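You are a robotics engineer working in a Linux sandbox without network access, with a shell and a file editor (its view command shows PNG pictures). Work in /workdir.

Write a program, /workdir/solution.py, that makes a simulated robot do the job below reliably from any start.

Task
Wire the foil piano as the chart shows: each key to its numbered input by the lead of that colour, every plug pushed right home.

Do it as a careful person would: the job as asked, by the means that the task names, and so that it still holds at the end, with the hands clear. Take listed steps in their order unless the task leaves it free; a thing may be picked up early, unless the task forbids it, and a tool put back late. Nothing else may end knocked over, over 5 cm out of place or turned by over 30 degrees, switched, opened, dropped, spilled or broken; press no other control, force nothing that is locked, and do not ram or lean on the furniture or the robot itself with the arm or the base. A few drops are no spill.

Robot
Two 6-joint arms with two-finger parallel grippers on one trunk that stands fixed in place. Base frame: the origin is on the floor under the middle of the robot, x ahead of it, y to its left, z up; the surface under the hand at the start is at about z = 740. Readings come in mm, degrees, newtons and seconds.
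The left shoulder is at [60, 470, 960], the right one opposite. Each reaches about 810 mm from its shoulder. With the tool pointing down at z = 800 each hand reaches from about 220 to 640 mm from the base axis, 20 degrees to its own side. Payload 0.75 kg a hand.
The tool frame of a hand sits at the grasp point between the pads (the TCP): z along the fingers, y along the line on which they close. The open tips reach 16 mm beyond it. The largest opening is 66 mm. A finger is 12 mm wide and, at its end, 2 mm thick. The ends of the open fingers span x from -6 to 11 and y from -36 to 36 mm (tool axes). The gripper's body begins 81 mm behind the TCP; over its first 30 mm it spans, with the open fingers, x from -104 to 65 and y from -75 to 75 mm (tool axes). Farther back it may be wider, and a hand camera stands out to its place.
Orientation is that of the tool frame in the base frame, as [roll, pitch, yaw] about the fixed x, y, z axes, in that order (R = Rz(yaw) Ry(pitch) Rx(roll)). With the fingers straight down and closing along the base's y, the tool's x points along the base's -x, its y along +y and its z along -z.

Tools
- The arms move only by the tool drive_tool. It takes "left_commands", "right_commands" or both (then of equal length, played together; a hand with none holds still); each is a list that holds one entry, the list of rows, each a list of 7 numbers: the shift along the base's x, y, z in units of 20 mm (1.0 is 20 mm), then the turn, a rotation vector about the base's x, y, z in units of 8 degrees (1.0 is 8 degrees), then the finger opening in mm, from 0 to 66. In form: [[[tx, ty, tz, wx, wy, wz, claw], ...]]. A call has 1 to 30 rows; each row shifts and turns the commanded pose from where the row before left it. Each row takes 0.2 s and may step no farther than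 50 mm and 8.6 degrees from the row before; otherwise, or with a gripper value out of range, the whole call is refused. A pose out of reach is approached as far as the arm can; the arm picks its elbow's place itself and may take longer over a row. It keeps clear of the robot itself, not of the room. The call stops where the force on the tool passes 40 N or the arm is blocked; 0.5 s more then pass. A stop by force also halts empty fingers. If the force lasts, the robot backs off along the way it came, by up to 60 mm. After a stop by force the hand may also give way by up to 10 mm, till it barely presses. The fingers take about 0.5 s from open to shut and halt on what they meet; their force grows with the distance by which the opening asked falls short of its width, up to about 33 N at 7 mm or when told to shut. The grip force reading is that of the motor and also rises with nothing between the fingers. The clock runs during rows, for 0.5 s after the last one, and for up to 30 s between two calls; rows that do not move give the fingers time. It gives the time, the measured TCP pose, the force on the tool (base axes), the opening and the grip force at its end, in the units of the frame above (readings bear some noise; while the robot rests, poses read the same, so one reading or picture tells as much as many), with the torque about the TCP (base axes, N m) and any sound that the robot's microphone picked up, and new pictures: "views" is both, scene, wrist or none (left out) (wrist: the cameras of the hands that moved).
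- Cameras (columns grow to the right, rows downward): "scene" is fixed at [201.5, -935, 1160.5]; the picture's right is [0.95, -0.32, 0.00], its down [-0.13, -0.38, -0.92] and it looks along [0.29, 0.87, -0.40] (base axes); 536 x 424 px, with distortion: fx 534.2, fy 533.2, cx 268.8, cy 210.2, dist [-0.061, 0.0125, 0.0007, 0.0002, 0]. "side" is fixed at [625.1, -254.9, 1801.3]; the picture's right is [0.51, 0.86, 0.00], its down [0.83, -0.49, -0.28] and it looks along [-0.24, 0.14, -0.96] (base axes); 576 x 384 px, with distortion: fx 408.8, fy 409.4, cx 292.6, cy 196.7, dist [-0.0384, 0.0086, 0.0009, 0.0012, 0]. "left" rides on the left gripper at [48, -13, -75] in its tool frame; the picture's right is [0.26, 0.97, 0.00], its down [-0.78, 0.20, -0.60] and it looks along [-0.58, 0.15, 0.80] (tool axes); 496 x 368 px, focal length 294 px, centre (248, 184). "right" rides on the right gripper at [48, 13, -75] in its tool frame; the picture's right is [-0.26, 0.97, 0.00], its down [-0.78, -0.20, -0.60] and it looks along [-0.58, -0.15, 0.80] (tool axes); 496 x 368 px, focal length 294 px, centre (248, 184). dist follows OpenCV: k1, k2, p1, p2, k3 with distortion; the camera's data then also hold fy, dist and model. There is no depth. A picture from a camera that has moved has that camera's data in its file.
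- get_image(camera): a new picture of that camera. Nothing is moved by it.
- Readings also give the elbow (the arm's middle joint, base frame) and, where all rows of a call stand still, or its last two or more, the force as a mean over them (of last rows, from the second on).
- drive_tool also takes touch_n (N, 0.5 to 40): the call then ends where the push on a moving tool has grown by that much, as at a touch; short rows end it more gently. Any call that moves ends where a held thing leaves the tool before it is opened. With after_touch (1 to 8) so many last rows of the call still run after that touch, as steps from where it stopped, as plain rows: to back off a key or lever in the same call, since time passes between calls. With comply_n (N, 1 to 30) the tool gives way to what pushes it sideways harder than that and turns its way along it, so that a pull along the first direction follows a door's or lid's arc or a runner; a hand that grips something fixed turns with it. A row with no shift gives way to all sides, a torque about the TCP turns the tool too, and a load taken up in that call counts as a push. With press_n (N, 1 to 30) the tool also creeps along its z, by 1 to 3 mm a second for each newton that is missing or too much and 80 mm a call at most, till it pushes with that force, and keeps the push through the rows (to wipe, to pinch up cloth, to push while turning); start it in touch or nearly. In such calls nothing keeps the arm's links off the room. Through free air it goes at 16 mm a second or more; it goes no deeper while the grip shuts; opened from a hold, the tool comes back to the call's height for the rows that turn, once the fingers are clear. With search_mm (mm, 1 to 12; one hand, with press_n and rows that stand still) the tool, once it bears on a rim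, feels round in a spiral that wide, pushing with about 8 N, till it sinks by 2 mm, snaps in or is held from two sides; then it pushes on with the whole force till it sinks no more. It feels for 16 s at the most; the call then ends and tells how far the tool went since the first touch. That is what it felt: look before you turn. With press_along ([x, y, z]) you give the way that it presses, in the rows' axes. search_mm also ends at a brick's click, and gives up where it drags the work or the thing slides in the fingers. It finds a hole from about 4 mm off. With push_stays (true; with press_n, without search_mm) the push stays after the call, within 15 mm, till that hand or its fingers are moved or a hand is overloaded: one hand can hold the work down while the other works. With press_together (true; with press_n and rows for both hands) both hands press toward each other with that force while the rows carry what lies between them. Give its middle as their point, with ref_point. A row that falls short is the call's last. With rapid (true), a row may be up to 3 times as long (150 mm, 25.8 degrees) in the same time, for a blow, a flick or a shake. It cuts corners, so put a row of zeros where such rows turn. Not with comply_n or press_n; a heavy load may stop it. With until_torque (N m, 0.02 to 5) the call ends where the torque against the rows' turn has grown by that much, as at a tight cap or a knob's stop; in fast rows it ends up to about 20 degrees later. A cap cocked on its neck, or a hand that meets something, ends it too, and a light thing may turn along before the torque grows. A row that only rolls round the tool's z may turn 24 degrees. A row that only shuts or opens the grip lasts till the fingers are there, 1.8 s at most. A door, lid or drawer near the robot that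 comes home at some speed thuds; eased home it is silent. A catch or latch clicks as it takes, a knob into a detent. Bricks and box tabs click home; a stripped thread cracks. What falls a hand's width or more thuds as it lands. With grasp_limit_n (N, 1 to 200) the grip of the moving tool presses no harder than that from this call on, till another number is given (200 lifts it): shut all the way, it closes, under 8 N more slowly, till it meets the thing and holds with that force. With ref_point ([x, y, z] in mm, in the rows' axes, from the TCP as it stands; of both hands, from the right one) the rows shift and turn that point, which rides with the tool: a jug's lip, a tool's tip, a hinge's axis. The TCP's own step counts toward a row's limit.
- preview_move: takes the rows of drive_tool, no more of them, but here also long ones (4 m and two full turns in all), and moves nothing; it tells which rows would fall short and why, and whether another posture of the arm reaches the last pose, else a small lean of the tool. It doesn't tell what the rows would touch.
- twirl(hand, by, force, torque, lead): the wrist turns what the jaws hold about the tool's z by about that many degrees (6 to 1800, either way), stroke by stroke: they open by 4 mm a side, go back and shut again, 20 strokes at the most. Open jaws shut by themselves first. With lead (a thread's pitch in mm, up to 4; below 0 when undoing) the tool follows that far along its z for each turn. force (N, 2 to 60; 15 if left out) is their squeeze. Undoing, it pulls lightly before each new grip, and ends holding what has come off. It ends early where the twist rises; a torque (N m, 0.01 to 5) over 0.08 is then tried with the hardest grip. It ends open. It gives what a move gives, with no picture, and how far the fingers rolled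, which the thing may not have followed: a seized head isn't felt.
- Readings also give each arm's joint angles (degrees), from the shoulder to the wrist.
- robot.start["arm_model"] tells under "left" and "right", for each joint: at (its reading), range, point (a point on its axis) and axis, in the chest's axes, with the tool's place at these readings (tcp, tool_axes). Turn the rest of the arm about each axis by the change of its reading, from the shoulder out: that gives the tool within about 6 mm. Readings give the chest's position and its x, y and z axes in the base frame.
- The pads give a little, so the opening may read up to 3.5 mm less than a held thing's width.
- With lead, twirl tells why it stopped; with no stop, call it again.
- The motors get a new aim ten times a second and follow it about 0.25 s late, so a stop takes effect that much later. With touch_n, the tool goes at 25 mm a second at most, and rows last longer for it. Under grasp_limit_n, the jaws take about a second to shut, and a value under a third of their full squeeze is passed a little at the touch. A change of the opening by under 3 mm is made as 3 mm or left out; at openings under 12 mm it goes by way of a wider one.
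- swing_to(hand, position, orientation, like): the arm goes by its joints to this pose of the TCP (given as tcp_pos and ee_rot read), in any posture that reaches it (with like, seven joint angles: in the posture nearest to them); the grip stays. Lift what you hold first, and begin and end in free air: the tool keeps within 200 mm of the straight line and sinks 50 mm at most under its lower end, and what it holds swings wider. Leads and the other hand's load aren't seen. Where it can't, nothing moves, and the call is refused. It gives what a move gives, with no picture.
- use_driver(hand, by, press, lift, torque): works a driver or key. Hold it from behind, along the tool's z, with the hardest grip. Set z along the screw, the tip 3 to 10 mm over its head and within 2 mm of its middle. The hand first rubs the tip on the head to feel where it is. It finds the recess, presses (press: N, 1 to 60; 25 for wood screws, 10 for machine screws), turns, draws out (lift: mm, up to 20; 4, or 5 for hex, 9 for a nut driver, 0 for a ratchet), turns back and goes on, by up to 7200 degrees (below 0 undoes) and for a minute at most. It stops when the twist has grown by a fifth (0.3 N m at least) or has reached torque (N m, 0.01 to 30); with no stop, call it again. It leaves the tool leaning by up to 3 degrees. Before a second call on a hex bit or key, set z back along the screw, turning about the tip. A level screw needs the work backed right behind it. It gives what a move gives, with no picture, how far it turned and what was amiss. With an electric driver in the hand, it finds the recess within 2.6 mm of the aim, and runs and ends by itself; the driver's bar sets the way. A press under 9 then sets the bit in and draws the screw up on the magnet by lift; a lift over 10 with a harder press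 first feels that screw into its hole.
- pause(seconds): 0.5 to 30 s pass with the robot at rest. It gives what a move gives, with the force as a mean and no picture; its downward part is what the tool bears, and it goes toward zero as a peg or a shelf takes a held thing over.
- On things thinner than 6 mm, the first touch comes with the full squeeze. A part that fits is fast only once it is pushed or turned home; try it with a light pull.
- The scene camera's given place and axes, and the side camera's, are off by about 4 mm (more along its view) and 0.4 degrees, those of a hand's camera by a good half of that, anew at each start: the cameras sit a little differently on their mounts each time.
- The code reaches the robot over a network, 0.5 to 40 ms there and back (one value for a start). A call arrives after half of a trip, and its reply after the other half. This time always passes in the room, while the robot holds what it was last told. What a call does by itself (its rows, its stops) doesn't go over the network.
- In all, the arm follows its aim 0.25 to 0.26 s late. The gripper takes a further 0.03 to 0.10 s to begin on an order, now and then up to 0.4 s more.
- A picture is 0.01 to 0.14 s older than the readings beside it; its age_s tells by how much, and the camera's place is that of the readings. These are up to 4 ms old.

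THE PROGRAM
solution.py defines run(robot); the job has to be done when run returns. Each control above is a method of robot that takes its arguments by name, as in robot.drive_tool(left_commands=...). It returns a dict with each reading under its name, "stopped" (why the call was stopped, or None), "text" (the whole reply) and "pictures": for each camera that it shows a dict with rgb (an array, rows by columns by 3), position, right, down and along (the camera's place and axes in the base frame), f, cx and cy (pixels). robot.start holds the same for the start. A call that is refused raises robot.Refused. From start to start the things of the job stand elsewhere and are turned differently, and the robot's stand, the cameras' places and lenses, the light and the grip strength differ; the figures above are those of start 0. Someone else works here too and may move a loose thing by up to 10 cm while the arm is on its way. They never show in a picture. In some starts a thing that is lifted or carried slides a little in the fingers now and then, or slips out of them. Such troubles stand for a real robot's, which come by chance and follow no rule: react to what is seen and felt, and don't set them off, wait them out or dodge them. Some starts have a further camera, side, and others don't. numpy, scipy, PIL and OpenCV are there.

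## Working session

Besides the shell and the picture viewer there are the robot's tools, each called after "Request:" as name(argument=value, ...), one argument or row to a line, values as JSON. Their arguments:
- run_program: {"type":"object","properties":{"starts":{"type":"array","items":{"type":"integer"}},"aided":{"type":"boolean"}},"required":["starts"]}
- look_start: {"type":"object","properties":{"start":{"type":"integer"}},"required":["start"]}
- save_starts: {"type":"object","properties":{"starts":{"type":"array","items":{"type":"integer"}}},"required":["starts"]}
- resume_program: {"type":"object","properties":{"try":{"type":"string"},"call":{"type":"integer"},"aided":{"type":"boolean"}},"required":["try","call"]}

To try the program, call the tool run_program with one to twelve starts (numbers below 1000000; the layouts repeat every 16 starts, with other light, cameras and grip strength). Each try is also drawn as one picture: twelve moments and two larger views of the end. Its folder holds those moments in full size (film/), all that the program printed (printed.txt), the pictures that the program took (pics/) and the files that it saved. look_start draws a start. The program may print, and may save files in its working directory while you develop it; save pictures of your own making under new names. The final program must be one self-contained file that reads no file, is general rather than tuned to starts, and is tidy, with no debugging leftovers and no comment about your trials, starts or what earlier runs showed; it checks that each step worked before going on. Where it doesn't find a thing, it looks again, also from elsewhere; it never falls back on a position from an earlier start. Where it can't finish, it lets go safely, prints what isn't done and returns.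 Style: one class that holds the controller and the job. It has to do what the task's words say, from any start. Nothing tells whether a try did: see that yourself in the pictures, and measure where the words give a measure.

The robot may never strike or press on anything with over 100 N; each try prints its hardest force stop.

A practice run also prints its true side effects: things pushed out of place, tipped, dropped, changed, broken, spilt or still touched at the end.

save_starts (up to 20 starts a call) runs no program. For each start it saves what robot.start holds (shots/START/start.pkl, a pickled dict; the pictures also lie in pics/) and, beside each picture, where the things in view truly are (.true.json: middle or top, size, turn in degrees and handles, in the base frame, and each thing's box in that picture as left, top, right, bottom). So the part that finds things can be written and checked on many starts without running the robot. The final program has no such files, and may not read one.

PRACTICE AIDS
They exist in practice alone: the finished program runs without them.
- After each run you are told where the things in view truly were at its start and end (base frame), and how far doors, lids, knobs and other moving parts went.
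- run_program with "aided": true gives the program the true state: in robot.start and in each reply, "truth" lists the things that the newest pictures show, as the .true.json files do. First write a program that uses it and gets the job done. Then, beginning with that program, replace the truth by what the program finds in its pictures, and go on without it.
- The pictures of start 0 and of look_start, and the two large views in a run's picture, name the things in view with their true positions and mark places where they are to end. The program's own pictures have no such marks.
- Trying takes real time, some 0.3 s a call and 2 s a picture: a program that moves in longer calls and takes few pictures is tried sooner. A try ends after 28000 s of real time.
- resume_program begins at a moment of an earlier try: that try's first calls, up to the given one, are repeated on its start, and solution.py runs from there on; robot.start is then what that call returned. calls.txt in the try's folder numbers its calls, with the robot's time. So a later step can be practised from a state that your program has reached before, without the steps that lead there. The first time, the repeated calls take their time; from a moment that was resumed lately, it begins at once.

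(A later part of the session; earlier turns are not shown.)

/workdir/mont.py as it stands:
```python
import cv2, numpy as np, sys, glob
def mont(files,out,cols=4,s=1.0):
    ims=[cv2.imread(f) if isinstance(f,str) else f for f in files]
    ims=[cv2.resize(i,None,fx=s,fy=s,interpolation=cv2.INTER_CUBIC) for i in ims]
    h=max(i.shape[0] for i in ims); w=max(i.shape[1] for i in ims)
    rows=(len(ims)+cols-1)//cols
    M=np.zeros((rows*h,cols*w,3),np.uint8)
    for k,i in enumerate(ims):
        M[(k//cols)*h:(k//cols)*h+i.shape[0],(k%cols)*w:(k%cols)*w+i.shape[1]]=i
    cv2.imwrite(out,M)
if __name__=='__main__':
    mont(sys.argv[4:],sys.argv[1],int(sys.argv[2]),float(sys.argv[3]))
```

```bash
cd /workdir; cat src/p2_see.py
```

```text
    # ---------------------------------------------------------------- cameras

    @staticmethod
    def given_camera(picture):
        u, _, v = np.linalg.svd(np.array([picture[k] for k in ("right", "down", "along")]).T)
        return np.array(picture["position"], float), u @ v

    def eye_on_tool(self, hand, error=None):
        error = self.error[hand] if error is None else error
        place, axes = self.mount[hand]
        return place + error[6:9], Rotation.from_rotvec(error[9:], True).as_matrix() @ axes

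    def eye_in_room(self, hand, joints, error=None):
        error = self.error[hand] if error is None else error
        place, axes = self.forward(hand, joints + error[:6])
        eye, eye_axes = self.eye_on_tool(hand, error)
        return place + axes @ eye, axes @ eye_axes

    def snap(self, hand):
        """A new picture of a hand's camera, with the joint readings that belong to it."""
        picture = self.robot.get_image(camera=hand)["pictures"][hand]
        eye, eye_axes = self.given_camera(picture)
        axes = eye_axes @ self.mount[hand][1].T
        view = SimpleNamespace(
            hand=hand, rgb=np.asarray(picture["rgb"], np.uint8), focal=picture["f"],
            centre=np.array([picture["cx"], picture["cy"]], float),
            joints=self.inverse(hand, eye - axes @ self.mount[hand][0], axes),
            opening=self.reading[hand + "_opening"])
        view.eye = self.eye_in_room(hand, view.joints)
        return view

    @staticmethod
    def project(view, points, eye=None):
        place, axes = view.eye if eye is None else eye
        seen = (points - place) @ axes
        return view.centre + view.focal * seen[..., :2] / np.maximum(seen[..., 2:], 1.0)

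    @staticmethod
    def on_level(view, pixels, z):
        """Where the rays through these pixels meet the height z."""
        flat = (np.asarray(pixels, float) - view.centre) / view.focal
        rays = np.concatenate([flat, np.ones_like(flat[..., :1])], -1) @ view.eye[1].T
        return view.eye[0] + rays * (z - view.eye[0][2]) / np.minimum(rays[..., 2:], -0.05)

    @staticmethod
    def sample(image, pixels):
        """The image's values at an array of pixels, zero outside it."""
        table = np.asarray(pixels, np.float32).reshape((-1,) + ((1,) + np.shape(pixels))[-2:])
        values = cv2.remap(image, table, None, cv2.INTER_LINEAR)
        return values.reshape(np.shape(pixels)[:-1] + image.shape[2:])

    def clear(self, view):
        """1 where the fingers don't hide the view."""
        mask = np.ones(view.rgb.shape[:2], np.float32)
        for side in (-1, 1):
            outline = FINGER_OUTLINE * [1, side, 1] + [0, side * view.opening / 2, 0]
            outer, tip, heel, inner = self.project(view, outline, self.eye_on_tool(view.hand))
            corners = [tip + 900 * unit(outer - tip), tip, heel, heel + 900 * unit(inner - heel)]
            cv2.fillPoly(mask, [np.int32(corners)], 0)
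        return cv2.erode(mask, np.ones((7, 7)), borderValue=0)

    def chroma(self, view):
        """Saturation and hue of each pixel as a complex number."""
        rgb = cv2.GaussianBlur(view.rgb / self.white[view.hand], (0, 0), 0.6)
        hue, saturation, value = np.moveaxis(cv2.cvtColor(rgb, cv2.COLOR_RGB2HSV), -1, 0)
        return saturation * np.clip(value / 14, 0, 1) * np.exp(1j * np.radians(hue))

    def likeness(self, view, colour):
        """1 for a pixel of a lead's colour, 0 for a grey one."""
        hue, saturation = COLOURS[colour]
        ratio = self.chroma(view) / (saturation * np.exp(1j * np.radians(hue)))
        return np.clip(1 - np.hypot(np.minimum(ratio.real - 1, 0), 1.5 * ratio.imag), 0, 1)

    def tint(self, view, colour):
        """How much light of a lead's hue each pixel has; unlike saturation it blurs evenly."""
        rgb = cv2.GaussianBlur(view.rgb / self.white[view.hand], (0, 0), 0.6)
        light = rgb @ np.exp(1j * np.radians(np.array([0, 120, 240]) - COLOURS[colour][0]))
        return np.float32(np.maximum(light.real - 0.7 * abs(light.imag), 0))

    def from_above(self, view, image, middle, half, cell):
        """A level square round middle as seen from above, and the room's point of each cell."""
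        steps = np.arange(-round(half / cell), round(half / cell) + 1) * cell
        points = middle + np.stack(np.meshgrid(steps, steps, [0.0], indexing="ij"), -1)[:, :, 0]
        return self.sample(image, self.project(view, points)), points

    def vantage(self, hand, target, distance, yaw=None, tilt=-10.0, lead=24.0):
        """A pose from which the camera sees target, lead degrees ahead of the fingers' way."""
        eye = self.eye_on_tool(hand)[0]
        ray = unit(turn(1, -lead) @ UP - [0, eye[1] / distance, 0])
        yaw = bearing(target - self.shoulder[hand]) / 2 if yaw is None else yaw
        options = []
        for more_yaw, more_tilt, share in itertools.product(
                range(-60, 61, 15), range(-16, 49, 8), (1.0, 0.85, 1.2)):
            axes = facing(yaw + more_yaw, tilt + more_tilt)
            place = target - axes @ (ray * distance * share + eye)
            if place[2] > self.top_near(place) + 35 and abs(tilt + more_tilt) <= 36:
                cost = (more_yaw / 20) ** 2 + (more_tilt / 12) ** 2 + 4 * abs(share - 1)
                options.append((cost, place, axes))
        return self.easiest(hand, options)

    def top_near(self, place):
        """Height of what may stand under the fingers there."""
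        if self.board is None:
            return 850
        x, y, _ = self.to_board(place)
        return 835 if x > -70 and abs(y) < BOARD_HALF + 20 else BOARD_Z

    def look(self, hand, target, distance, **how):
        """A picture of target from about that far, or None if the hand can't get one."""
        pose = self.vantage(hand, np.asarray(target, float), distance, **how)
        if pose is None:
            return None
        self.park(OTHER[hand])
        self.grip[hand] = 66.0
        self.travel(hand, *pose)
        return self.snap(hand)

    # ---------------------------------------------------------------- the piano

    def rings(self, view, middle, half, cell):
        """(pixel, point) of each ring within a square on the level of a socket row, best first."""
        gray = cv2.cvtColor(view.rgb, cv2.COLOR_RGB2GRAY).astype(np.float32)
        image, points = self.from_above(view, gray, middle, half + 11, cell)
        steps = np.arange(-round(10 / cell), round(10 / cell) + 1) * cell
        radius = np.hypot(*np.meshgrid(steps, steps))
        blur = max(0.2, 0.45 * norm(middle - view.eye[0]) / view.focal)
        hole, ring = (1 / (1 + np.exp((radius - edge) / blur))
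                      for edge in (HOLE_RADIUS, RING_RADIUS))
        weight = np.clip((9.6 - radius) / cell + 0.5, 0, 1)
        weight /= weight.sum()
        zones = np.stack([hole, ring - hole, 1 - ring])
        sums = np.stack([cv2.filter2D(image, cv2.CV_64F, zone * weight) for zone in zones], -1)
        shades = sums @ np.linalg.inv(np.einsum("aij,bij,ij->ab", zones, zones, weight))
        mean = sums.sum(-1)
        spread = cv2.filter2D(image * image, cv2.CV_64F, weight) - mean ** 2
        score = ((shades * sums).sum(-1) - mean ** 2) / (spread + 4)
        hole, ring, face = np.moveaxis(shades, -1, 0)
        if middle[2] < SOCKETS[:, 2].mean():
            likely = (face > hole + 25) & (face > ring - 15)
        else:
            likely = ring > face + 10
        peaks = likely & (ring > hole + 8) & (score > 0.72)
        peaks &= score == cv2.dilate(score, np.ones((7, 7)))
        peaks &= abs(points - middle).max(-1) <= half
        found = []
        for i, j in sorted(np.argwhere(peaks), key=lambda at: -score[tuple(at)]):
            fine = [(a - c) / (2 * min(a - 2 * b + c, -1e-9))
                    for a, b, c in (score[i - 1:i + 2, j], score[i, j - 1:j + 2])]
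            point = points[i, j] + cell * np.array([*fine, 0])
            rim = self.project(view, point + [[8, 0, 0], [-8, 0, 0], [0, 8, 0], [0, -8, 0]])
            if (rim > 0).all() and (rim < view.rgb.shape[1::-1]).all():
                found.append((self.project(view, point), point))
        return found

    def match_rings(self, view, middle):
        """The ways to lay the socket pattern on most rings in view, as (pose, {socket: pixel})."""
        seen = [(row, pixel, complex(*point[:2])) for row in (0, 1) for pixel, point in
                self.rings(view, np.r_[middle[:2], SOCKETS[5 * row, 2]], 240, 0.8)[:8]]
        pattern = SOCKETS[:, 0] + 1j * SOCKETS[:, 1]
        labelled = [(k, at, pixel) for row, pixel, at in seen for k in range(5 * row, 5 * row + 5)
                    if k not in self.filled]
        ways = {}
        for (k, a, _), (m, b, _) in itertools.combinations(labelled, 2):
            if k == m or a == b:
                continue
            scale = (a - b) / (pattern[k] - pattern[m])
            if abs(abs(scale) - 1) > 0.15 or abs(np.angle(scale, True)) > 60:
                continue
            origin = a - scale * pattern[k]
            hits = {n: pixel for n, at, pixel in labelled
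                    if abs(origin + scale * pattern[n] - at) < 7}
            ways[frozenset((n, *pixel) for n, pixel in hits.items())] = (
                np.array([origin.real, origin.imag, np.angle(scale, True)]), hits)
        most = max(map(len, ways), default=0)
        return [way for key, way in ways.items() if len(key) == most]

    def calibrate(self):
        """Fits the arms' errors and the piano's poses to all rings sighted so far."""
        spread = np.tile([0.8, 0.6, 0.6, 2.5, 2.0, 2.5, 2.0, 2.0, 3.5, 0.2, 0.2, 0.2], 2)
        boards = np.array(self.former_boards + [self.board])
        data = [[np.array(column) for column in zip(*(
            (view.joints, stand, SOCKETS[socket], (pixel - view.centre) / view.focal)
            for view, stand, socket, pixel in self.sightings if view.hand == hand))]
            for hand in SIDE]

        def misfit(x):
            poses = x[24:].reshape(-1, 3)
            parts = [x[:24] / spread, ((poses - boards) / [100, 100, 5]).ravel()]
            for hand, error, columns in zip(SIDE, (x[:12], x[12:24]), data):
                if columns:
                    joints, stands, sockets, rays = columns
                    eyes, axes = self.eye_in_room(hand, joints, error)
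                    points = np.einsum("nij,nj->ni", turn(2, poses[stands, 2]), sockets)
                    points[:, :2] += poses[stands, :2]
                    seen = np.einsum("ni,nij->nj", points - eyes, axes)
                    off = (seen[:, :2] / seen[:, 2:] - rays).ravel() / 0.002
                    parts.append(off / (1 + off ** 2) ** 0.25)
            return np.concatenate(parts)

        x = least_squares(misfit, np.r_[self.error["left"], self.error["right"], boards.ravel()],
                          x_scale="jac", max_nfev=30).x
        self.error, self.board = dict(zip(SIDE, (x[:12], x[12:24]))), x[-3:]
        self.former_boards = list(x[24:-3].reshape(-1, 3))

    def note(self, view, found):
        """Takes the {socket: pixel} of one picture into the calibration."""
        stand = len(self.former_boards)
        self.sightings = [sighting for sighting in self.sightings if sighting[0] is not view]
        self.sightings += [(view, stand, socket, pixel) for socket, pixel in found.items()]
        self.calibrate()
        view.eye = self.eye_in_room(view.hand, view.joints)

    def sight(self, view, reach):
        """The free sockets seen within reach of their places, and their common shift from them."""
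        found = {}
        for socket, point in enumerate(self.to_room(SOCKETS)):
            if socket not in self.filled and norm(point - view.eye[0]) < 400:
                for pixel, at in self.rings(view, point, reach, 0.4 if reach < 12 else 0.8)[:1]:
                    found[socket] = pixel, at - point
        if not found:
            return {}, np.zeros(3)
        shift = np.median([off for _, off in found.values()], axis=0)
        return {socket: pixel for socket, (pixel, off) in found.items()
                if norm(off - shift) < 1.5 + reach / 3}, shift

    def find_piano(self, hand):
        """Looks round until the rings in one picture fit the sockets in only one way."""
        if self.board is None:
            spots = [np.array([x, y, 780.0]) for y in (-70, 70, -210, 210) for x in (440, 350, 530)]
        else:
            spots = [self.to_room([x, y, 780]) for y in (0, -90, 90) for x in (0, -90, 80)]
        for spot in spots:
            for distance in (300, 270, 330):
                view = self.look(hand, spot, distance, yaw=0, tilt=0, lead=15)
                ways = self.match_rings(view, spot) if view else []
                if not ways or len(ways[0][1]) < min(3, 10 - len(self.filled)):
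                    break
                board, hits = ways[0]
                if len(ways) == 1 and len(hits) >= min(6, 10 - len(self.filled)):
                    self.former_boards += [] if self.board is None else [self.board]
                    self.board = board
                    self.note(view, hits)
                    return True
                middle = np.mean([board for board, _ in ways], axis=0)
                spot = self.to_room([-13, 0, 780], middle)
        return False

    def calibrate_hand(self, hand):
        """Photographs the sockets with the wrist turned every way."""
        side, views = SIDE[hand], []
        for yaw, tilt, distance, across in (
                (10, 10, 260, 0), (-25, -5, 200, -50), (-60, 15, 190, -60), (15, -25, 190, -60),
                (35, 30, 150, 0), (75, 20, 170, -30), (110, -15, 180, -60), (160, -20, 190, -60),
                (180, 15, 170, -70), (90, 5, 150, -100), (70, 0, 240, -40)):
            target = self.to_room([25, across * side, 785])
            view = self.look(hand, target, distance, yaw=yaw * side, tilt=tilt, lead=22)
            if view:
                views.append(view)
                ways = self.match_rings(view, target)
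                if len(ways) == 1 and len(ways[0][1]) >= 6:
                    self.note(view, ways[0][1])
        if not any(view.hand == hand for view, *_ in self.sightings) and not self.find_piano(hand):
            return False
        for reach in (16, 3):
            used = 0
            for view in views:
                view.eye = self.eye_in_room(hand, view.joints)
                found = self.sight(view, reach)[0]
                if len(found) >= 3:
                    self.note(view, found)
                    used += 1
        faces = [self.sample(view.rgb, self.project(view, self.to_room(SOCKETS[k] + [0, y, 0])))
                 for view, _, k, _ in self.sightings if view.hand == hand and k < 5
                 for y in (-14, 14)]
        shades = [face / face.mean() for face in faces if 40 < face.max() < 250]
        if shades:
            self.white[hand] = np.median(shades, axis=0).astype(np.float32)
        return used >= 4
```

```bash
cd /workdir; cat src/p3_plug.py src/p4_fetch.py
```

```text
    # ---------------------------------------------------------------- the chart

    def chart_in(self, view):
        """The chart's lines as {colour: (key, input)}, or None if the picture doesn't show all."""
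        heights, lefts = np.arange(770.0, 1010, 1.5), np.arange(330.0, -330, -1.5)
        plane = np.stack(np.meshgrid(240.0, lefts, heights, indexing="ij"), -1)[0]
        pixels = self.project(view, self.to_room(plane.transpose(1, 0, 2)))
        chroma = self.chroma(view) * self.clear(view)
        chroma = self.sample(np.dstack([chroma.real, chroma.imag]), pixels) @ [1, 1j]
        tracks = np.full((len(heights), len(COLOURS)), np.nan)
        for index, (hue, _) in enumerate(COLOURS.values()):
            mask = np.uint8((abs(chroma) > 0.27) & (abs(wrap(np.angle(chroma, True) - hue)) < 22))
            mask -= cv2.morphologyEx(mask, cv2.MORPH_OPEN, np.ones((1, 15)))
            _, labels, stats, _ = cv2.connectedComponentsWithStats(mask)
            mask &= (stats[:, cv2.CC_STAT_HEIGHT] > 15)[labels]
            for row, line in enumerate(mask):
                columns = np.flatnonzero(line)
                if len(columns) and np.ptp(columns) < 15:
                    tracks[row, index] = columns.mean()
        gaps = np.diff(np.sort(tracks, axis=1), axis=1)
        even = np.flatnonzero((gaps.min(1) > 20) & (gaps.min(1) > 0.55 * gaps.max(1)))
        if len(even) < 6 or even[-2] - even[1] < 1.3 * gaps[even].mean():
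            return None
        keys, inputs = (np.argsort(np.argsort(tracks[row])) for row in even[[1, -2]])
        return {colour: (int(k), 5 + int(i)) for colour, k, i in zip(COLOURS, keys, inputs)}

    def read_chart(self):
        """Looks at the chart from place after place until two pictures agree."""
        readings = []
        for distance, hand, y in itertools.product((480, 400, 560), ("left", "right"),
                                                   (0, 50, -50, 110, -110)):
            view = self.look(hand, self.to_room([250, y, 860]), distance,
                             yaw=self.board[2], tilt=12, lead=52)
            wiring = view and self.chart_in(view)
            if wiring and wiring in readings:
                return wiring
            readings.append(wiring)
        return None

    # ---------------------------------------------------------------- the plugs

    def shot(self, view, eye, colour, clear):
        """What fitting a plug needs of a picture: its tint, its brightness and its usable part."""
        gray = cv2.cvtColor(view.rgb, cv2.COLOR_RGB2GRAY).astype(np.float32)
        layers = [self.tint(view, colour), cv2.GaussianBlur(gray, (0, 0), 0.5), clear]
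        return SimpleNamespace(view=view, eye=eye, layers=np.dstack(layers))

    def edges(self, shot, middle, pin):
        """Pixels, outward normals and weights of a plug's EDGES; middle and pin may be stacks."""
        ahead = ((shot.eye[0] - middle) * pin).sum(-1, keepdims=True)
        toward = shot.eye[0] - middle - ahead * pin
        frame = np.stack([pin, np.cross(pin, unit(toward)), unit(toward)], -2)
        along, radius, across, face, inner, _, weight = EDGES.T
        sight = (ahead - along) * face / norm(toward)[..., None]
        depth = np.where(face == 0, radius ** 2 / norm(toward)[..., None],
                         np.sqrt(radius ** 2 - across ** 2) * np.where(sight > 9 * inner, -1, 1))
        local = np.stack(np.broadcast_arrays(along, across, depth), -1)
        tangent = np.where(face[:, None] == 0, [1.0, 0, 0], np.cross([1.0, 0, 0], local))
        outward = np.stack([face, np.sign(across) * (face == 0), 0 * face], -1)
        pixels, onward, outward = (
            self.project(shot.view, middle[..., None, :] + (local + 0.1 * more) @ frame, shot.eye)
            for more in (0, tangent, outward))
        normals = unit(onward - pixels)[..., ::-1] * [1, -1]
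        normals *= np.sign(((outward - pixels) * normals).sum(-1, keepdims=True))
        return pixels, normals, weight * np.clip(np.where(inner, 4 * sight - 0.3, 1), 0, 1)

    def contrast(self, shot, pixels, normals, steps):
        """How steeply the picture changes across each edge at these steps along its normal."""
        inside, outside = (
            self.sample(shot.layers, pixels[..., None, :] + (steps + side)[:, None]
                        * normals[..., None, :]) for side in (-0.9, 0.9))
        level = np.maximum(inside, outside).max(-2, keepdims=True) + 12
        tint, gray, _ = np.moveaxis((inside - outside) / level, -1, 0)
        return np.where(EDGES[:, 5:6], tint, abs(gray)), inside[..., len(steps) // 2, 2] > 0.9

    def fit_plug(self, shot, shape, start, spread, reaches):
        """Fits a plug to the edges in a shot; returns the unknowns and the share of edges found.

        shape turns the unknowns, expected within spread of start, into middle and pin direction.
        """
        x = np.array(start, float)
        for reach in reaches:
            pixels, normals, weights = self.edges(shot, *shape(x))
            steps = np.arange(-reach, reach + 0.1, 0.2)
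            fall, shown = self.contrast(shot, pixels, normals, steps)
            best = (fall * np.exp(-(steps / reach) ** 2 / 2)).argmax(1)
            found = pixels + steps[best, None] * normals
            trust = np.clip(fall[np.arange(len(best)), best] / 0.12 - 0.4, 0, 1) * shown

            def offsets(x):
                return ((self.edges(shot, *shape(x))[0] - found) * normals).sum(1)

            def misfit(x):
                off = offsets(x) / (0.2 + reach / 5)
                return np.r_[np.sqrt(weights) * trust * off / np.sqrt(1 + (off / 2) ** 2),
                             (x - start) / spread]

            x = least_squares(misfit, x, x_scale=spread, max_nfev=8).x
        outline = weights * EDGES[:, 5]
        hit = (abs(offsets(x)) < 1.1) & (trust > 0.4)
        return x, outline @ hit / max(outline @ shown, 0.6 * outline.sum())

    def ground(self, point):
        """Height of the table or the piano under a point."""
        x, y, _ = self.to_board(point)
        if abs(y) < 127 and (-45 < x < 0 or 44 < x < 132):
            return SOCKETS[0 if x < 0 else 5, 2]
        return BOARD_Z if max(abs(x), abs(y)) < BOARD_HALF else TABLE_Z

    def table_shot(self, view, colour):
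        """A shot for fit_plug with the plugs that are already in their sockets blanked out."""
        clear = self.clear(view)
        for socket, owner in self.filled.items():
            if owner == colour:
                foot = self.to_room(SOCKETS[socket])
                ends = np.int32(self.project(view, np.array([foot, foot + 38 * UP])))
                width = min(200, int(18 * view.focal / norm(foot + 20 * UP - view.eye[0])))
                cv2.line(clear, tuple(ends[0]), tuple(ends[1]), 0, width)
        return self.shot(view, view.eye, colour, clear)

    @staticmethod
    def lying_shape(x):
        return x[:3], turn(2, x[3]) @ turn(1, x[4])[:, 0]

    def refine(self, shot, middle, pin):
        """The lying plug that fits a shot best near this guess."""
        start = np.r_[middle, bearing(pin), -np.degrees(np.arcsin(pin[2]))]
        x, quality = self.fit_plug(shot, self.lying_shape, start, np.array([6, 6, 4, 15, 8]),
                                   (6, 3.5, 2))
        middle, pin = self.lying_shape(x)
        return SimpleNamespace(middle=middle, pin=pin, quality=quality)

    def plugs_in(self, view, colour):
        """The loose plugs of a colour in a picture, clearest first."""
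        shot, cell = self.table_shot(view, colour), 1.25
        level = TABLE_Z + PLUG_RADIUS + 4
        middle = self.on_level(view, view.centre * [1, 0.65], level)
        half = min(260.0, 0.9 * (view.eye[0][2] - level) + 40)
        limit = {"yellow": 0.62, "green": 0.62}.get(colour, 0.5)
        mask = np.clip((self.likeness(view, colour) - limit) / 0.2 + 0.5, 0, 1) * shot.layers[..., 2]
        image, points = self.from_above(view, mask, middle, half, cell)
        if cv2.blur(image, (7, 7)).max() < 0.5:
            return []
        steps = np.arange(-24, 25) * cell
        grid = np.stack(np.meshgrid(steps, steps, indexing="ij"), -1)
        yaws, scores = range(0, 360, 15), []
        for yaw in yaws:
            along, across = np.moveaxis(grid @ turn(2, yaw)[:2, :2], -1, 0)
            across = abs(across)
            zones = ((1.0, (abs(along) < 13) & (across < 5.5)),
                     (0.2, (abs(along + 21) < 6) & (across < 2.5)),
                     (-0.7, (abs(along + 4) < 20) & (abs(across - 11) < 2.5)),
                     (-0.5, (abs(along - 22) < 4) & (across < 7)))
            kernel = sum(weight * zone / zone.sum() for weight, zone in zones)
            scores.append(cv2.filter2D(image, -1, kernel))
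        score, plugs = np.max(scores, axis=0), []
        peaks = np.argwhere((score > 0.5) & (score == cv2.dilate(score, np.ones((15, 15)))))
        for i, j in sorted(peaks, key=lambda at: -score[tuple(at)])[:4]:
            pixel = self.project(view, points[i, j])
            for z in (SOCKETS[5, 2], SOCKETS[0, 2], BOARD_Z, TABLE_Z):
                guess = self.on_level(view, pixel, z + PLUG_RADIUS)
                if self.ground(guess) >= z:
                    break
            pin = turn(2, yaws[np.argmax([layer[i, j] for layer in scores])])[:, 0]
            x, y, _ = self.to_board(guess)
            if x > 200 or abs(y) > 600:
                continue
            plug = max((self.refine(shot, guess, way) for way in (pin, -pin)),
                       key=lambda plug: plug.quality)
            body = np.array([plug.middle + along * plug.pin + across * np.cross(plug.pin, UP)
                             for along in range(-10, 11, 2) for across in (-3, 0, 3)])
            filled, shown = (self.sample(layer, self.project(view, body)).sum()
                             for layer in (mask, shot.layers[..., 2]))
            plug.quality *= min(1, filled / (0.9 * shown + 0.1))
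            if plug.quality > 0.6 and all(norm(plug.middle - p.middle) > 10 for p in plugs):
                plugs.append(plug)
        return sorted(plugs, key=lambda plug: -plug.quality)

    # ---------------------------------------------------------------- fetching a plug

    def look_down(self, point, distance, **how):
        """A picture of a place on the table by the nearer hand that can take one."""
        for hand in sorted(SIDE, key=lambda hand: norm(point - self.shoulder[hand])):
            view = self.look(hand, point, distance, lead=17, tilt=-12, **how)
            if view:
                return view
        return None

    def survey(self):
        """Notes where the leads lie on either side of the piano."""
        for y, x in ((240, -110), (240, 20), (400, 20), (400, -100),
                     (-240, -110), (-240, 20), (-360, 20), (-360, -100)):
            view = self.look_down(self.to_room([x, y, TABLE_Z]), 280)
            for colour in COLOURS if view else ():
                for plug in self.plugs_in(view, colour):
                    known = self.lying.get(colour)
                    if known is None or plug.quality > known.quality:
                        self.lying[colour] = plug

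    def loose_plugs(self, colour):
        """Yields the loose plugs of a colour, searching outward from where one was last seen."""
        spots = [self.to_room([x, y, TABLE_Z]) for x in (-130, 10, 140)
                 for y in (0, 190, -190, 350, -350, 510, -510) if (x, y) != (140, 0)]
        last = self.lying[colour].middle if colour in self.lying else spots[0]
        spots.sort(key=lambda spot: norm(spot - last))
        for distance, yaw in ((260, None), (200, 50), (200, -50)):
            for spot in [last] + spots:
                view = self.look_down(spot, distance, yaw=yaw)
                yield from self.plugs_in(view, colour) if view else ()

    def grasp_pose(self, hand, middle, pin):
        """The pose that takes a lying plug across, with its pin on the camera's side."""
        options = []
        for askew, tilt in itertools.product((0, -5, 5, -10, 10), (0, -8, 8, 16, 24)):
            axes = facing(bearing(-pin) + askew, tilt)
            options.append(((askew / 3) ** 2 + (tilt / 4) ** 2,
                            middle - 2 * pin - axes @ PADS, axes))
        return self.easiest(hand, options)

    def examine(self, hand, colour, plug):
        """Brings the fingers over a plug and measures it from there; None if it isn't there."""
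        self.park(OTHER[hand])
        self.grip[hand] = 66.0
        for _ in range(3):
            pose = self.grasp_pose(hand, plug.middle, plug.pin)
            if pose is None:
                return plug
            place = pose[0] + UP * max(45, self.top_near(pose[0]) + 30 - pose[0][2])
            self.travel(hand, place, pose[1], None if norm(place - self.pose(hand)[0]) > 60 else 0)
            seen = self.plugs_in(self.snap(hand), colour)
            if not seen:
                return None
            before, plug = plug, min(seen, key=lambda other: norm(other.middle - plug.middle))
            if norm(plug.middle - before.middle) < 12 and plug.pin @ before.pin > 0.95:
                break
        self.lying[colour] = plug
        return plug

    def lower(self, hand, place, axes, force):
        """Goes down gently to a pose; returns how far above it a touch has ended the way."""
        for _ in range(4):
            before = self.pose(hand)[0]
            stopped = self.follow(hand, [(place, axes)], 4, touch_n=force)
            now = self.pose(hand)[0]
            if not stopped or norm(now - before) < 2.5 or now[2] - place[2] < 4:
                break
        return now[2] - place[2]

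    def pick(self, hand, plug):
        """Takes the plug from above and lifts it; returns the lean it should have in the grip."""
        place, axes = self.grasp_pose(hand, plug.middle, plug.pin)
        resting = self.ground(plug.middle) + PLUG_RADIUS
        if plug.middle[2] < resting + 5:
            place = place + UP * (resting - 1.5 - plug.middle[2])
        self.grip[hand] = 25.0
        self.follow(hand, [(place + 24 * UP, axes)], 15)
        self.settle(hand, place + 16 * UP, axes, 1.0)
        if self.lower(hand, place, axes, 5) < 7:
            self.set_grip(hand, 0, grasp_limit_n=200)
        self.follow(hand, [(place + 50 * UP, axes)], 10)
        return bearing((plug.pin @ axes)[::-2])

    def holding(self, hand):
        return self.grip[hand] == 0 and 8 < self.reading[hand + "_opening"] < 17

    def held_plug(self, hand, colour, expected):
        """The plug in the fingers, in the tool's frame; lean is its angle to their direction."""
        if not self.holding(hand):
            return None
        view = self.snap(hand)
        shot = self.shot(view, self.eye_on_tool(hand), colour,
                         np.ones(view.rgb.shape[:2], np.float32))
        ray = unit(PADS - shot.eye[0])
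        upward = unit(np.cross([0, 1, 0], ray))
        frame = np.array([upward, np.cross(ray, upward), ray])

        def shape(x):
            """Unknowns: shift up and across the picture and into it, roll and pitch of the pin."""
            pin = turn(2, x[..., 3]) @ turn(1, x[..., 4]) @ UP @ frame
            return PADS + x[..., :3] @ frame, pin

        def best_of(guesses, weights=1.0):
            scores = []
            for part in np.array_split(guesses, len(guesses) // 300 + 1):
                middle, pin = shape(part)
                pixels, normals, weight = self.edges(shot, middle, pin)
                fall = self.contrast(shot, pixels, normals, np.zeros(1))[0][..., 0]
                oddness = [norm(np.cross(middle - PADS, pin)) / 2,
                           (bearing(pin.T[::-2]) - expected) / 8]
                scores += list(((np.tanh(fall / 0.25) - 0.2) * weight * weights).sum(1)
                               - 2 * np.log1p(np.square(oddness)).sum(0) - (pin[:, 1] / 0.06) ** 2)
            return guesses[np.argmax(scores)]

        def grid(centre, *steps):
            return centre + np.array(list(itertools.product(
                *(np.arange(-count, count + 1) * step for count, step in steps))))

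        x = best_of(grid([0, 0, 0, 0, 90], (1, 5), (8, 0.3), (0, 0), (14, 0.8), (2, 24)),
                    EDGES[:, 3] == 0)
        finds = []
        for pitch in range(20, 160, 14):
            guesses = grid([-3, x[1], 0, x[3], pitch], (30, 0.5), (0, 0), (1, 3), (0, 0), (1, 5))
            guesses[:, 1] += (guesses[:, 0] - x[0]) * np.tan(np.radians(x[3]))
            finds.append(best_of(grid(best_of(guesses), (1, .25), (1, .2), (2, 1), (1, .6), (1, 2))))
        x, quality = self.fit_plug(shot, shape, best_of(np.array(finds)),
                                   np.array([1, 1, 1, 2, 5]), (1.6, 1.2))
        middle, pin = shape(x)
        if quality < 0.4:
            return None
        return SimpleNamespace(middle=middle, pin=pin, lean=bearing(pin[::-2]), view=view,
                               quality=quality, tip=middle + PIN_TIP * pin)

    def resting_pose(self, hand, socket):
        """A place beside the piano, or on its foil, from where the other hand can take over."""
        options = []
        for x, y, yaw in itertools.product((-125, -90, -60), range(-260, 261, 20),
                                           range(0, 360, 30)):
            middle, pin = self.to_room([x, y, 0]), turn(2, self.board[2] + yaw)[:, 0]
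            on_foil = abs(y) < 110 and x == -90
            if on_foil or abs(y) > 175:
                middle[2] = self.ground(middle) + PLUG_RADIUS
                axes = facing(bearing(-pin), 0)
                place = middle - 2 * pin - axes @ PADS
                cost = (5 * on_foil + (wrap(yaw - 180) / 90) ** 2 + abs(y - SOCKETS[socket, 1]) / 99
                        + 2 * self.strain(OTHER[hand], place, axes))
                options.append((cost, place, axes))
        return self.easiest(hand, options)

    def let_go(self, hand, opening=24):
        """Opens the fingers and draws them back."""
        self.set_grip(hand, opening, grasp_limit_n=200)
        place, axes = self.pose(hand)
        back = place - 25 * axes[:, 2] + 10 * UP
        self.follow(hand, [(back, axes), (back + 40 * UP, axes)], 12)

    def lay_down(self, hand, place, axes):
        """Puts the held plug down where this pose would pick it up."""
        self.travel(hand, place + 22 * UP, axes, 850)
        self.lower(hand, place + UP, axes, 5)
        self.let_go(hand)
```

```bash
cd /workdir; cat src/p5_insert.py src/dev.py; cat mk.sh; ls runs
```

```text
    # ---------------------------------------------------------------- swivel and push home

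    def swivel_pose(self, spot, length, slant, tilt):
        """The pose that has the pin's tip at the piano's front edge, slant off the vertical."""
        y, askew = spot
        yaw = self.board[2] + 180 + askew
        pads = self.to_room([-BOARD_HALF - 2, y, TABLE_Z + 9]) + length * (
            turn(2, yaw) @ turn(1, slant) @ UP)
        axes = facing(yaw, tilt)
        return pads - axes @ PADS, axes

    def swivel_spot(self, hand, socket):
        """The handiest (place along the front edge, yaw against it), or None if there is none."""
        def cost(spot):
            return abs(spot[0] - SOCKETS[socket, 1]) / 100 + (spot[1] / 10) ** 2 + sum(
                self.strain(hand, *self.swivel_pose(spot, 29, slant, tilt))
                for slant, tilt in ((52, 38), (-8, 30)))
        spot = min(itertools.product(range(-120, 121, 20), (0, -10, 10, -20, 20)), key=cost)
        return spot if cost(spot) < np.inf else None

    def swivel(self, hand, colour, held, spot, lean):
        """Pushes the pin against the front edge in a light grip until the plug has that lean."""
        length = (held.tip - PADS) @ held.pin
        slant, tilt = held.lean - 38, 38
        place, axes = self.swivel_pose(spot, length, slant, tilt)
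        away = self.to_room([-1, 0, 0], (0, 0, self.board[2]))
        if not self.travel(hand, place + 6 * away + 25 * UP, axes, 830):
            return None
        self.settle(hand, place + 5 * away, axes, 1.0)
        self.set_grip(hand, 0, grasp_limit_n=3)
        end, end_tilt = lean - 30, 30
        for _ in range(3):
            poses = [self.swivel_pose(spot, length, slant + share * (end - slant),
                                      tilt + share * (end_tilt - tilt))
                     for share in np.linspace(0, 1, 7)]
            if self.follow(hand, poses, 2.5):
                break
            held = self.held_plug(hand, colour)
            if held is None or held.lean < lean + 4:
                break
            slant, tilt, end = end, end_tilt, end - min(10, held.lean - lean)
        self.set_grip(hand, 0, grasp_limit_n=200)
        place, axes = self.pose(hand)
        self.follow(hand, [(place + 6 * away + 4 * UP, axes), (place + 8 * away + 50 * UP, axes)])
        return self.held_plug(hand, colour)

    def plug_pose(self, socket, tip, pin, yaw, above=0.0):
        """The pose that holds a plug upright with its tip that far above a socket."""
        lean, skew = bearing(pin[[2, 0]]), np.degrees(np.arcsin(pin[1]))
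        axes = turn(2, yaw) @ turn(1, 180) @ turn(0, skew) @ turn(1, -lean)
        return self.to_room(SOCKETS[socket]) + above * UP - axes @ tip, axes

    def plug_yaw(self, hand, socket, tip, pin):
        """The handiest yaw for pushing the plug in, or None if the hand doesn't reach."""
        def cost(yaw):
            return (wrap(yaw - self.board[2]) / 60) ** 2 + sum(
                self.strain(hand, *self.plug_pose(socket, tip, pin, yaw, above))
                for above in (-14, 45))
        yaw = min(range(-180, 180, 10), key=cost)
        return yaw if cost(yaw) < np.inf else None

    def lean_for(self, hand, socket):
        """A lean of the plug with which this hand can serve a socket, or None."""
        if self.swivel_spot(hand, socket) is None:
            return None
        for lean in (30, 34, 26):
            pins = turn(1, lean + np.array([-4, 4])) @ UP
            if all(self.plug_yaw(hand, socket, PADS + 29 * pin, pin) is not None for pin in pins):
                return lean
        return None

    def insert(self, hand, colour, held, socket):
        """Carries the plug over a socket and pushes it home; returns whether it went in."""
        yaw = self.plug_yaw(hand, socket, held.tip, held.pin)
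        if yaw is None:
            return False
        if not self.travel(hand, *self.plug_pose(socket, held.tip, held.pin, yaw, 18), 875):
            return False
        held = self.held_plug(hand, colour)
        if held is None:
            return False
        found, shift = self.sight(held.view, 6)
        self.say('hover', sorted(found), shift)
        for above in (8, 2):
            self.settle(hand, *self.plug_pose(socket, held.tip, held.pin, yaw, above), 0.7)
        self.probe('before', hand, colour, held, socket)
        for force in (16, 28):
            self.send(hand, np.zeros((10, 6)), press_n=force, search_mm=5, press_along=[0, 0, -1])
            self.play[hand] = np.zeros(6)
            snapped = "snap" in self.reading["text"]
            held = self.held_plug(hand, colour) or held
            place, axes = self.pose(hand)
            depth = SOCKETS[socket, 2] - (place + axes @ held.tip)[2]
            self.probe('pushed %d snap %s depth %.1f' % (force, snapped, depth), hand, colour, held, socket)
            if snapped:
                self.let_go(hand)
                return True
        place, axes = self.pose(hand)
        self.follow(hand, [(place + 45 * UP, axes)], 8)
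        return False

    # ---------------------------------------------------------------- the job

    def fetch(self, colour, socket):
        """Picks up a plug of a colour, if possible with a hand that can serve the socket."""
        hands = sorted(SIDE, key=lambda hand: self.lean_for(hand, socket) is None)
        for plug in self.loose_plugs(colour):
            for hand in hands:
                if plug and self.grasp_pose(hand, plug.middle, plug.pin):
                    plug = self.examine(hand, colour, plug)
                    if plug and self.grasp_pose(hand, plug.middle, plug.pin):
                        self.probe('examined', hand, colour, plug, None)
                        self.pick(hand, plug)
                        return hand
        return None

    def connect(self, colour, socket):
        """Gets a plug of a colour into a socket; returns whether that worked."""
        for _ in range(5):
            hand = self.fetch(colour, socket)
            if hand is None:
                return False
            held, lean = self.held_plug(hand, colour), self.lean_for(hand, socket)
            self.probe('picked', hand, colour, held, socket)
            if held and lean:
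                held = self.swivel(hand, colour, held, self.swivel_spot(hand, socket), lean)
                self.probe('swivelled', hand, colour, held, socket)
                if held and self.insert(hand, colour, held, socket):
                    self.filled[socket] = colour
                    return True
            if self.holding(hand):
                pose = self.resting_pose(hand, socket)
                self.say('lay down', hand, self.to_board(pose[0]))
                self.lay_down(hand, *pose)
                self.lying[colour].middle = pose[0]
        return False

    def work(self):
        if not (self.find_piano("right") or self.find_piano("left")):
            print("Not done: the piano wasn't found.")
            return
        for hand in ("right", "left"):
            self.calibrate_hand(hand)
        wiring = self.read_chart()
        self.say('chart', wiring)
        self.survey()
        order = sorted(wiring, key=lambda colour: abs(self.to_board(self.lying[colour].middle)[1])
                       if colour in self.lying else np.inf)
        self.mark()
        for colour in order:
            for socket in wiring[colour]:
                self.say('---', colour, SOCKET_NAMES[socket])
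                if not self.connect(colour, socket):
                    self.say('FAILED')
                    break
        for hand in SIDE:
            self.park(hand)


import pickle, time, traceback
np.set_printoptions(precision=1, suppress=True, linewidth=200)
class Dev(PianoWirer):
    def __init__(s, robot):
        super().__init__(robot); s.log=[]; s.truth=robot.start.get('truth'); s.calls=0; s.lines=[]; s.piano=None
        class W:
            Refused=robot.Refused
            def __getattr__(w,k): return getattr(robot,k)
            def get_image(w,**kw):
                r=robot.get_image(**kw); s.calls+=1; s.truth=r.get('truth')
                for t in s.truth or []:
                    if 'piano' in t['name']: s.piano=t
                return r
            def drive_tool(w,**kw):
                r=robot.drive_tool(**kw); s.calls+=1
                h=[l for l in r['text'].split('\n') if 'heard' in l or 'went since' in l]
                if (r['stopped'] and 'touch_n' not in kw) or h: s.say('   drive',r['stopped'],h)
                return r
        s.robot=W()
    def say(s,*a):
        s.lines.append('%d/%d t%d '%(s.calls,len(s.log),s.reading['clock'])+' '.join(map(str,a)))
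    def snap(s,hand):
        v=super().snap(hand); v.truth=s.truth; v.n=len(s.log); v.call=s.calls; v.filled=dict(s.filled); v.grip=s.grip[hand]; s.log.append(v); return v
    def mark(s): s.say('mark', s.board, s.error)
    def probe(s,tag,hand,colour,plug,socket):
        if plug is None: return s.say(tag,hand,'NONE',s.reading[hand+'_opening'])
        place,axes=s.pose(hand)
        if hasattr(plug,'lean'):
            m,p=place+axes@plug.middle,axes@plug.pin; txt='lean %.1f mid %s op %.1f'%(plug.lean,plug.middle,s.reading[hand+'_opening'])
            if socket is not None and tag[:6] in('before','pushed'): txt+=' tip-sock %s'%(s.to_board(place+axes@plug.tip)-SOCKETS[socket])
        else: m,p=plug.middle,plug.pin; txt='at %s yaw %.0f slope %.0f'%(s.to_board(m),wrap(bearing(p)-s.board[2]),np.degrees(np.arcsin(p[2])))
        if s.truth and s.piano and tag!='before':
            c=np.r_[s.piano['centre'][:2],0]; B=turn(2,s.piano['yaw']+90)
            T=[((np.array(t['centre'])-c)@B,t) for t in s.truth if t['name']==colour+' plug']
            if T:
                me=s.to_board(m+1.5*p); a,t=min(T,key=lambda a:norm(a[0]-me))
                txt+=' | err %s tilt %.0f true %s'%(me-a,np.degrees(np.arccos(-p[2])),t['tilt'])
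        s.say(tag,hand[0],'q %.2f'%plug.quality,txt)
    def save(s):
        st={k:getattr(s,k) for k in ('error','board','mount','shoulder','filled','white','former_boards')}
        L=[dict(vars(v)) for v in s.log]
        for v in L: v['rgb']=None
        pickle.dump((st,L),open('log.pkl','wb')); open('trace.txt','w').write('\n'.join(s.lines)+'\n')
def run(robot):
    s=Dev(robot); t0=time.process_time()
    try: s.work()
    except Exception: s.say(traceback.format_exc()); print('EXC')
    finally:
        print('filled',len(s.filled),'calls',s.calls,'pics',len(s.log),'cpu %.0f'%(time.process_time()-t0),'clock',s.reading['clock']); s.save()
#!/bin/sh
cd /workdir; cat src/p[0-9]_*.py src/${1:-dev}.py > solution.py
002_start0
003_start0
004_start0
005_start0
006_start0
007_start0
008_start1
008_start30
008_start7
009_start1
009_start39
010_start96
010_start97
011_start96
011_start97
011_start98
012_start112
012_start113
012_start114
012_start115
012_start116
012_start117
012_start118
012_start119
012_start120
012_start121
012_start122
012_start123
013_start1
014_start1
014_start14
014_start6
```

View /workdir/start0/pics/000_side.png

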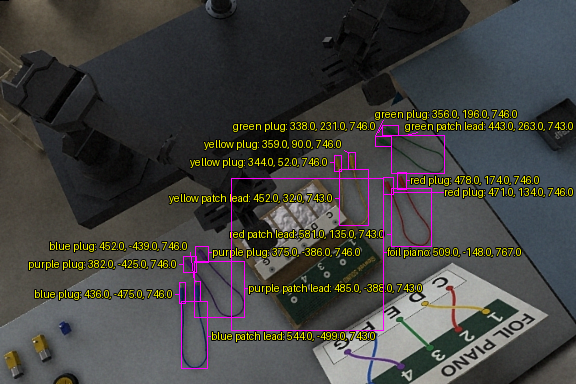

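```bash
cd /workdir; ls runs/013_start1 runs/014_start1; head -60 runs/013_start1/trace.txt | cut -c1-220; cat ld.py; cat src/x_stiff.py
```

```text
runs/013_start1:
calls.txt
film
film.png
log.pkl
pics
printed.txt
solution.py
trace.txt

runs/014_start1:
calls.txt
film
film.png
pics
printed.txt
solution.py
stiff.pkl
56/24 t115 chart {'red': (0, 6), 'yellow': (1, 5), 'green': (2, 7), 'blue': (3, 9), 'purple': (4, 8)}
73/32 t146 mark [410.7  -5.6  -4.5] {'left': array([-0.3,  0.3, -0.6,  1.7, -1.5, -1. , -0.4, -0.4, -2.1, -0.3,  0. ,  0. ]), 'right': array([-0.2,  0.1,  0.1, -1. , -0.3,  1.2,  0.2, -0.5,  1.4, -0. , -0. ,  0. ])}
73/32 t146 --- purple G
78/34 t156 examined r q 0.98 at [  28.8 -221.4  745.5] yaw 172 slope -12 | err [-2.1  0.3 -0.8] tilt 78 true 90
84/35 t164 picked r q 0.78 lean 101.5 mid [ 5.8 -0.1 10.2] op 10.8 | err [-1.8  0.2 -0.2] tilt 102 true 92
95/37 t186 swivelled r q 0.74 lean 12.7 mid [ 6.4 -0.1 12.9] op 11.0 | err [-1.2  1.1  0.1] tilt 18 true 1
99/38 t196 hover [3, 4] [0.  0.3 0. ]
109/38 t210 before r q 0.85 lean 18.1 mid [6.8 0.5 9.3] op 11.0 tip-sock [-0.2  0.6  2. ]
110/38 t210    drive stopped in row 10 (right hand): it sank and bears again, or is held from two sides; the commanded pose is now the measured one ['the right tool went since the first touch: [-5.6, 0.0, -7.2]']
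111/39 t220 pushed 16 snap False depth 6.2 r q 0.89 lean 14.4 mid [5.6 0.4 9. ] op 11.0 tip-sock [-0.2  0.3 -6.2] | err [-5.9  1.1  3.4] tilt 6 true 2
112/39 t220    drive None ['the right tool went since the first touch: [-2.2, -1.0, -0.8]']
113/40 t237 pushed 28 snap False depth 6.5 r q 0.80 lean 13.3 mid [4.9 0.4 9.3] op 11.0 tip-sock [-0.5  0.3 -6.5] | err [-5.2  0.3  2.9] tilt 9 true 4
114/40 t240 lay down right [-85.  -40.  773.5]
128/42 t274 examined l q 0.93 at [-81.5 -41.7 770. ] yaw -136 slope -13 | err [-7.6 -0.7 -2.3] tilt 77 true 75
134/43 t282 picked l q 0.76 lean 71.8 mid [ 3.1 -0.3 12. ] op 11.0 | err [-7.1 -0.4 -4. ] tilt 71 true 75
148/45 t307 swivelled left NONE 11.0
148/45 t307 lay down left [-85.  -40.  773.5]
166/47 t359 examined l q 1.00 at [-80.5 -44.5 770.7] yaw 165 slope -12 | err [-7.9 -2.2 -1.6] tilt 78 true 74
176/48 t372 picked l q 0.83 lean 73.7 mid [ 6.  -0.4 14. ] op 10.8 | err [-7.  -1.9 -2.6] tilt 74 true 75
192/51 t399 swivelled l q 0.65 lean 42.6 mid [-4.4 -0.7  0.9] op 11.0 | err [-4.2  1.4  2.5] tilt 12 true 6
196/52 t410 hover [] [0. 0. 0.]
206/52 t424 before l q 0.65 lean 48.7 mid [-7.6 -0.   8.2] op 11.0 tip-sock [0.4 0.1 2.5]
207/52 t424    drive None ['the left tool went since the first touch: [-2.2, 1.6, -1.0]']
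208/53 t443 pushed 16 snap False depth 3.3 l q 0.72 lean 7.7 mid [-2.  -0.8  2.4] op 11.0 tip-sock [ 9.3 -0.8 -3.3] | err [-12.3  -2.8  -0.3] tilt 42 true 33
209/53 t443    drive None ['the left tool went since the first touch: [5.9, -1.2, 0.7]']
210/54 t459 pushed 28 snap False depth 2.4 l q 0.72 lean 6.9 mid [-2.1 -0.7  2.8] op 11.0 tip-sock [16.  -1.7 -2.4] | err [-11.9  -3.   -0.6] tilt 43 true 35
211/54 t462 lay down left [-85.  -40.  773.5]
228/56 t510 examined l q 1.00 at [-77.3 -42.8 770.2] yaw -174 slope -13 | err [-7.7 -1.3 -2.2] tilt 77 true 75
236/57 t521 picked l q 0.78 lean 72.6 mid [ 4.3 -0.4 12.9] op 10.8 | err [-7.3 -1.8 -4. ] tilt 73 true 76
254/61 t551 swivelled l q 0.63 lean 103.4 mid [ 3.8 -0.8  8.1] op 11.0 | err [-8.8  1.8 -0.9] tilt 73 true 77
254/61 t551 lay down left [-85.  -40.  773.5]
272/63 t603 examined l q 0.89 at [-97.6 -34.9 765.5] yaw 121 slope -12 | err [-7.2 -2.  -3.8] tilt 78 true 90
281/63 t616 picked left NONE 25.3
281/63 t616 FAILED
281/63 t616 --- yellow D
286/65 t626 examined l q 0.89 at [-122.   248.4  750.4] yaw -149 slope -12 | err [ 0.5 -1.8  4. ] tilt 78 true 90
296/66 t640 picked l q 0.80 lean 98.5 mid [ 3.4 -0.9  8.7] op 10.8 | err [ 1.6 -0.2  1. ] tilt 99 true 91
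309/68 t665 swivelled l q 0.63 lean 57.7 mid [ 1.8 -0.4 11.3] op 11.0 | err [-7.7  1.7 -1.3] tilt 28 true 8
313/69 t678 hover [0] [-3.6 -4.4  0. ]
320/69 t689 before l q 0.85 lean 18.7 mid [ 4.  -0.5  9.9] op 11.0 tip-sock [ 0.  -0.9 -0.4]
321/69 t689    drive stopped in row 10 (left hand): it sank and bears again, or is held from two sides; the commanded pose is now the measured one ['the left tool went since the first touch: [-2.2, 2.6, -6.0]']
322/70 t704 pushed 16 snap False depth 1.2 l q 0.85 lean 20.4 mid [ 6.4 -1.5  2.6] op 11.0 tip-sock [-3.9 -4.4 -1.2] | err [-8.  -6.4  3.5] tilt 1 true 10
323/70 t704    drive None ['the left tool went since the first touch: [2.1, 0.9, -0.9]']
324/71 t722 pushed 28 snap False depth 2.4 l q 0.83 lean 23.4 mid [ 5.8 -1.5  3. ] op 11.0 tip-sock [-2.2 -3.7 -2.4] | err [-7.2 -6.2  3.2] tilt 4 true 16
325/71 t724 lay down left [-85.7  37.5 773.5]
336/73 t746 examined l q 0.78 at [-87.5  49.6 768.3] yaw 94 slope -12 | err [-5.6 -2.6 -1. ] tilt 78 true 90
347/74 t762 picked l q 0.76 lean 73.3 mid [ 5.  -0.7 13.3] op 10.8 | err [-5.8 -2.2 -4.4] tilt 74 true 90
360/76 t783 swivelled l q 0.72 lean 17.6 mid [ 1.8 -0.9  2.9] op 11.0 | err [-6.8  1.4 -3. ] tilt 12 true 1
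364/77 t793 hover [0, 1, 2] [-4.1 -3.6  0. ]
366/77 t797 before l q 0.72 lean 26.3 mid [ 2.  -1.   0.2] op 11.0 tip-sock [-0.1 -0.2  2.3]
367/77 t797    drive stopped in row 10 (left hand): it sank and bears again, or is held from two sides; the commanded pose is now the measured one ['the left tool went since the first touch: [5.1, -0.4, -9.3]']
368/78 t810 pushed 16 snap False depth 6.3 l q 0.70 lean 65.5 mid [-3.6 -1.1  5.7] op 10.8 tip-sock [-3.4  0.5 -6.3] | err [-5.3 -4.4 -1. ] tilt 38 true 55
369/78 t810    drive stopped in row 10 (left hand): it sank and bears again, or is held from two sides; the commanded pose is now the measured one ['the left tool went since the first touch: [12.4, -2.2, -16.7]']
370/79 t814 pushed 28 snap False depth 24.0 l q 0.70 lean 65.5 mid [-3.6 -1.1  5.7] op 8.6 tip-sock [ 11.7  -3.6 -24. ] | err [-4.2 -5.6 -6.1] tilt 36 true 87
371/79 t816 lay down left [-85.7  37.5 773.5]
382/81 t841 examined l q 0.89 at [-86.7 191.2 750.3] yaw 138 slope -11 | err [-2.  -1.9  4. ] tilt 79 true 90
388/82 t849 picked l q 0.80 lean 97.0 mid [ 2.1 -1.2  8.7] op 11.0 | err [-1.5 -1.8  1. ] tilt 97 true 88
402/84 t873 swivelled l q 0.83 lean 16.2 mid [ 4.2 -0.8  8.9] op 11.0 | err [-6.5  2.  -2.6] tilt 14 true 14
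406/85 t883 hover [0, 1] [-3.5 -3.6  0. ]
412/85 t896 before l q 0.48 lean 78.9 mid [ 7.7 -1.5  9.7] op 11.0 tip-sock [ 0.5 -0.1  2.4]
import pickle,numpy as np,glob,sys,importlib,types,cv2,json
sys.path.insert(0,'/workdir')
import solution as S
from types import SimpleNamespace as NS
from mont import mont
np.set_printoptions(precision=1,suppress=True,linewidth=200)
def load(run,mod=S):
    d=glob.glob('/workdir/runs/%s*'%run)[0] if not run.startswith('/') else run
    d=('/workdir/runs/'+run) if glob.glob('/workdir/runs/'+run) else d
    st,L=pickle.load(open(d+'/log.pkl','rb'))
    w=mod.PianoWirer.__new__(mod.PianoWirer); w.sightings=[]; w.lying={}; w.__dict__.update(st)
    V=[NS(**v) for v in L]
    fs=sorted((f for f in glob.glob(d+'/pics/*.png') if not f.split('/')[-1].startswith('000_') and ('left' in f or 'right' in f)),key=lambda f:int(f.split('/')[-1].split('_')[0]))
    for i,v in enumerate(V):
        v.eye=w.eye_in_room(v.hand,v.joints)
        if v.rgb is None: v.file=fs[i]; v.rgb=cv2.imread(fs[i])[...,::-1].copy()
    return w,V
def over(w,v,eye,middle,pin,img=None,k=4,half=75,col=(0,255,0)):
    px,nr,wt=w.edges(NS(view=v,eye=eye),middle,pin); c=w.project(v,middle,eye).astype(int)
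    im=np.clip(v.rgb[...,::-1]*1.6,0,255).astype(np.uint8) if img is None else cv2.cvtColor(np.uint8(img*255),cv2.COLOR_GRAY2BGR)
    M=np.array([[k,0,-k*(c[0]-half)],[0,k,-k*(c[1]-half)]],float)
    o=cv2.warpAffine(im,M,(2*half*k,2*half*k),flags=cv2.INTER_CUBIC)
    for p in px[wt>0]: cv2.circle(o,tuple(np.int32(np.round(M@[*p,1]))),1,col,-1)
    return o


import pickle
def run(robot):
    s=PianoWirer(robot); L=[]
    for h,place,yaw,tilt in (('right',[330,-560,758],20,30),('right',[340,-570,758],-70,25),('left',[320,520,758],-40,30)):
        s.grip[h]=0.0
        t=[t for t in robot.start['truth'] if 'piano' in t['name']][0]
        place=np.array([t['centre'][0]-90,t['centre'][1]-SIDE[h]*(60 if h=='left' else 0),775.])
        s.travel(h,place+UP*25,facing(yaw,tilt),900)
        s.follow(h,[(place,facing(yaw,tilt))],4,touch_n=4)
        P,R=s.read_pose(h); seq=[]
        f=turn(2,yaw)[:,0]; g=turn(2,yaw)[:,1]
        for d,w in (([0,0,0],0),([0,0,-5],0),(-3*f+[0,0,-5],0),(3*g,0),(-3*f+[0,0,-3],0),(-6*g,0),([0,0,0],[0,0,2]),([0,0,0],2*g),([0,0,0],2*f),([0,0,0],[0,0,-4]),(6*f+[0,0,8],-2*g)):
            d=np.array(d,float); w=np.zeros(3)+w
            st=s.send(h,[np.r_[d/20,w/8]]+[np.zeros(6)]*3)
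            P=P+d; R=Rotation.from_rotvec(w,True).as_matrix()@R
            seq.append((P,R,s.read_pose(h),s.reading[h+'_wrist_force'],s.reading.get(h+'_mean force'),s.reading[h+'_moment'],st))
        L.append((h,seq)); s.send(h,[np.r_[0,0,2,0,0,0]]*3); s.park(h)
    pickle.dump((s.shoulder,L),open('stiff.pkl','wb'))
```

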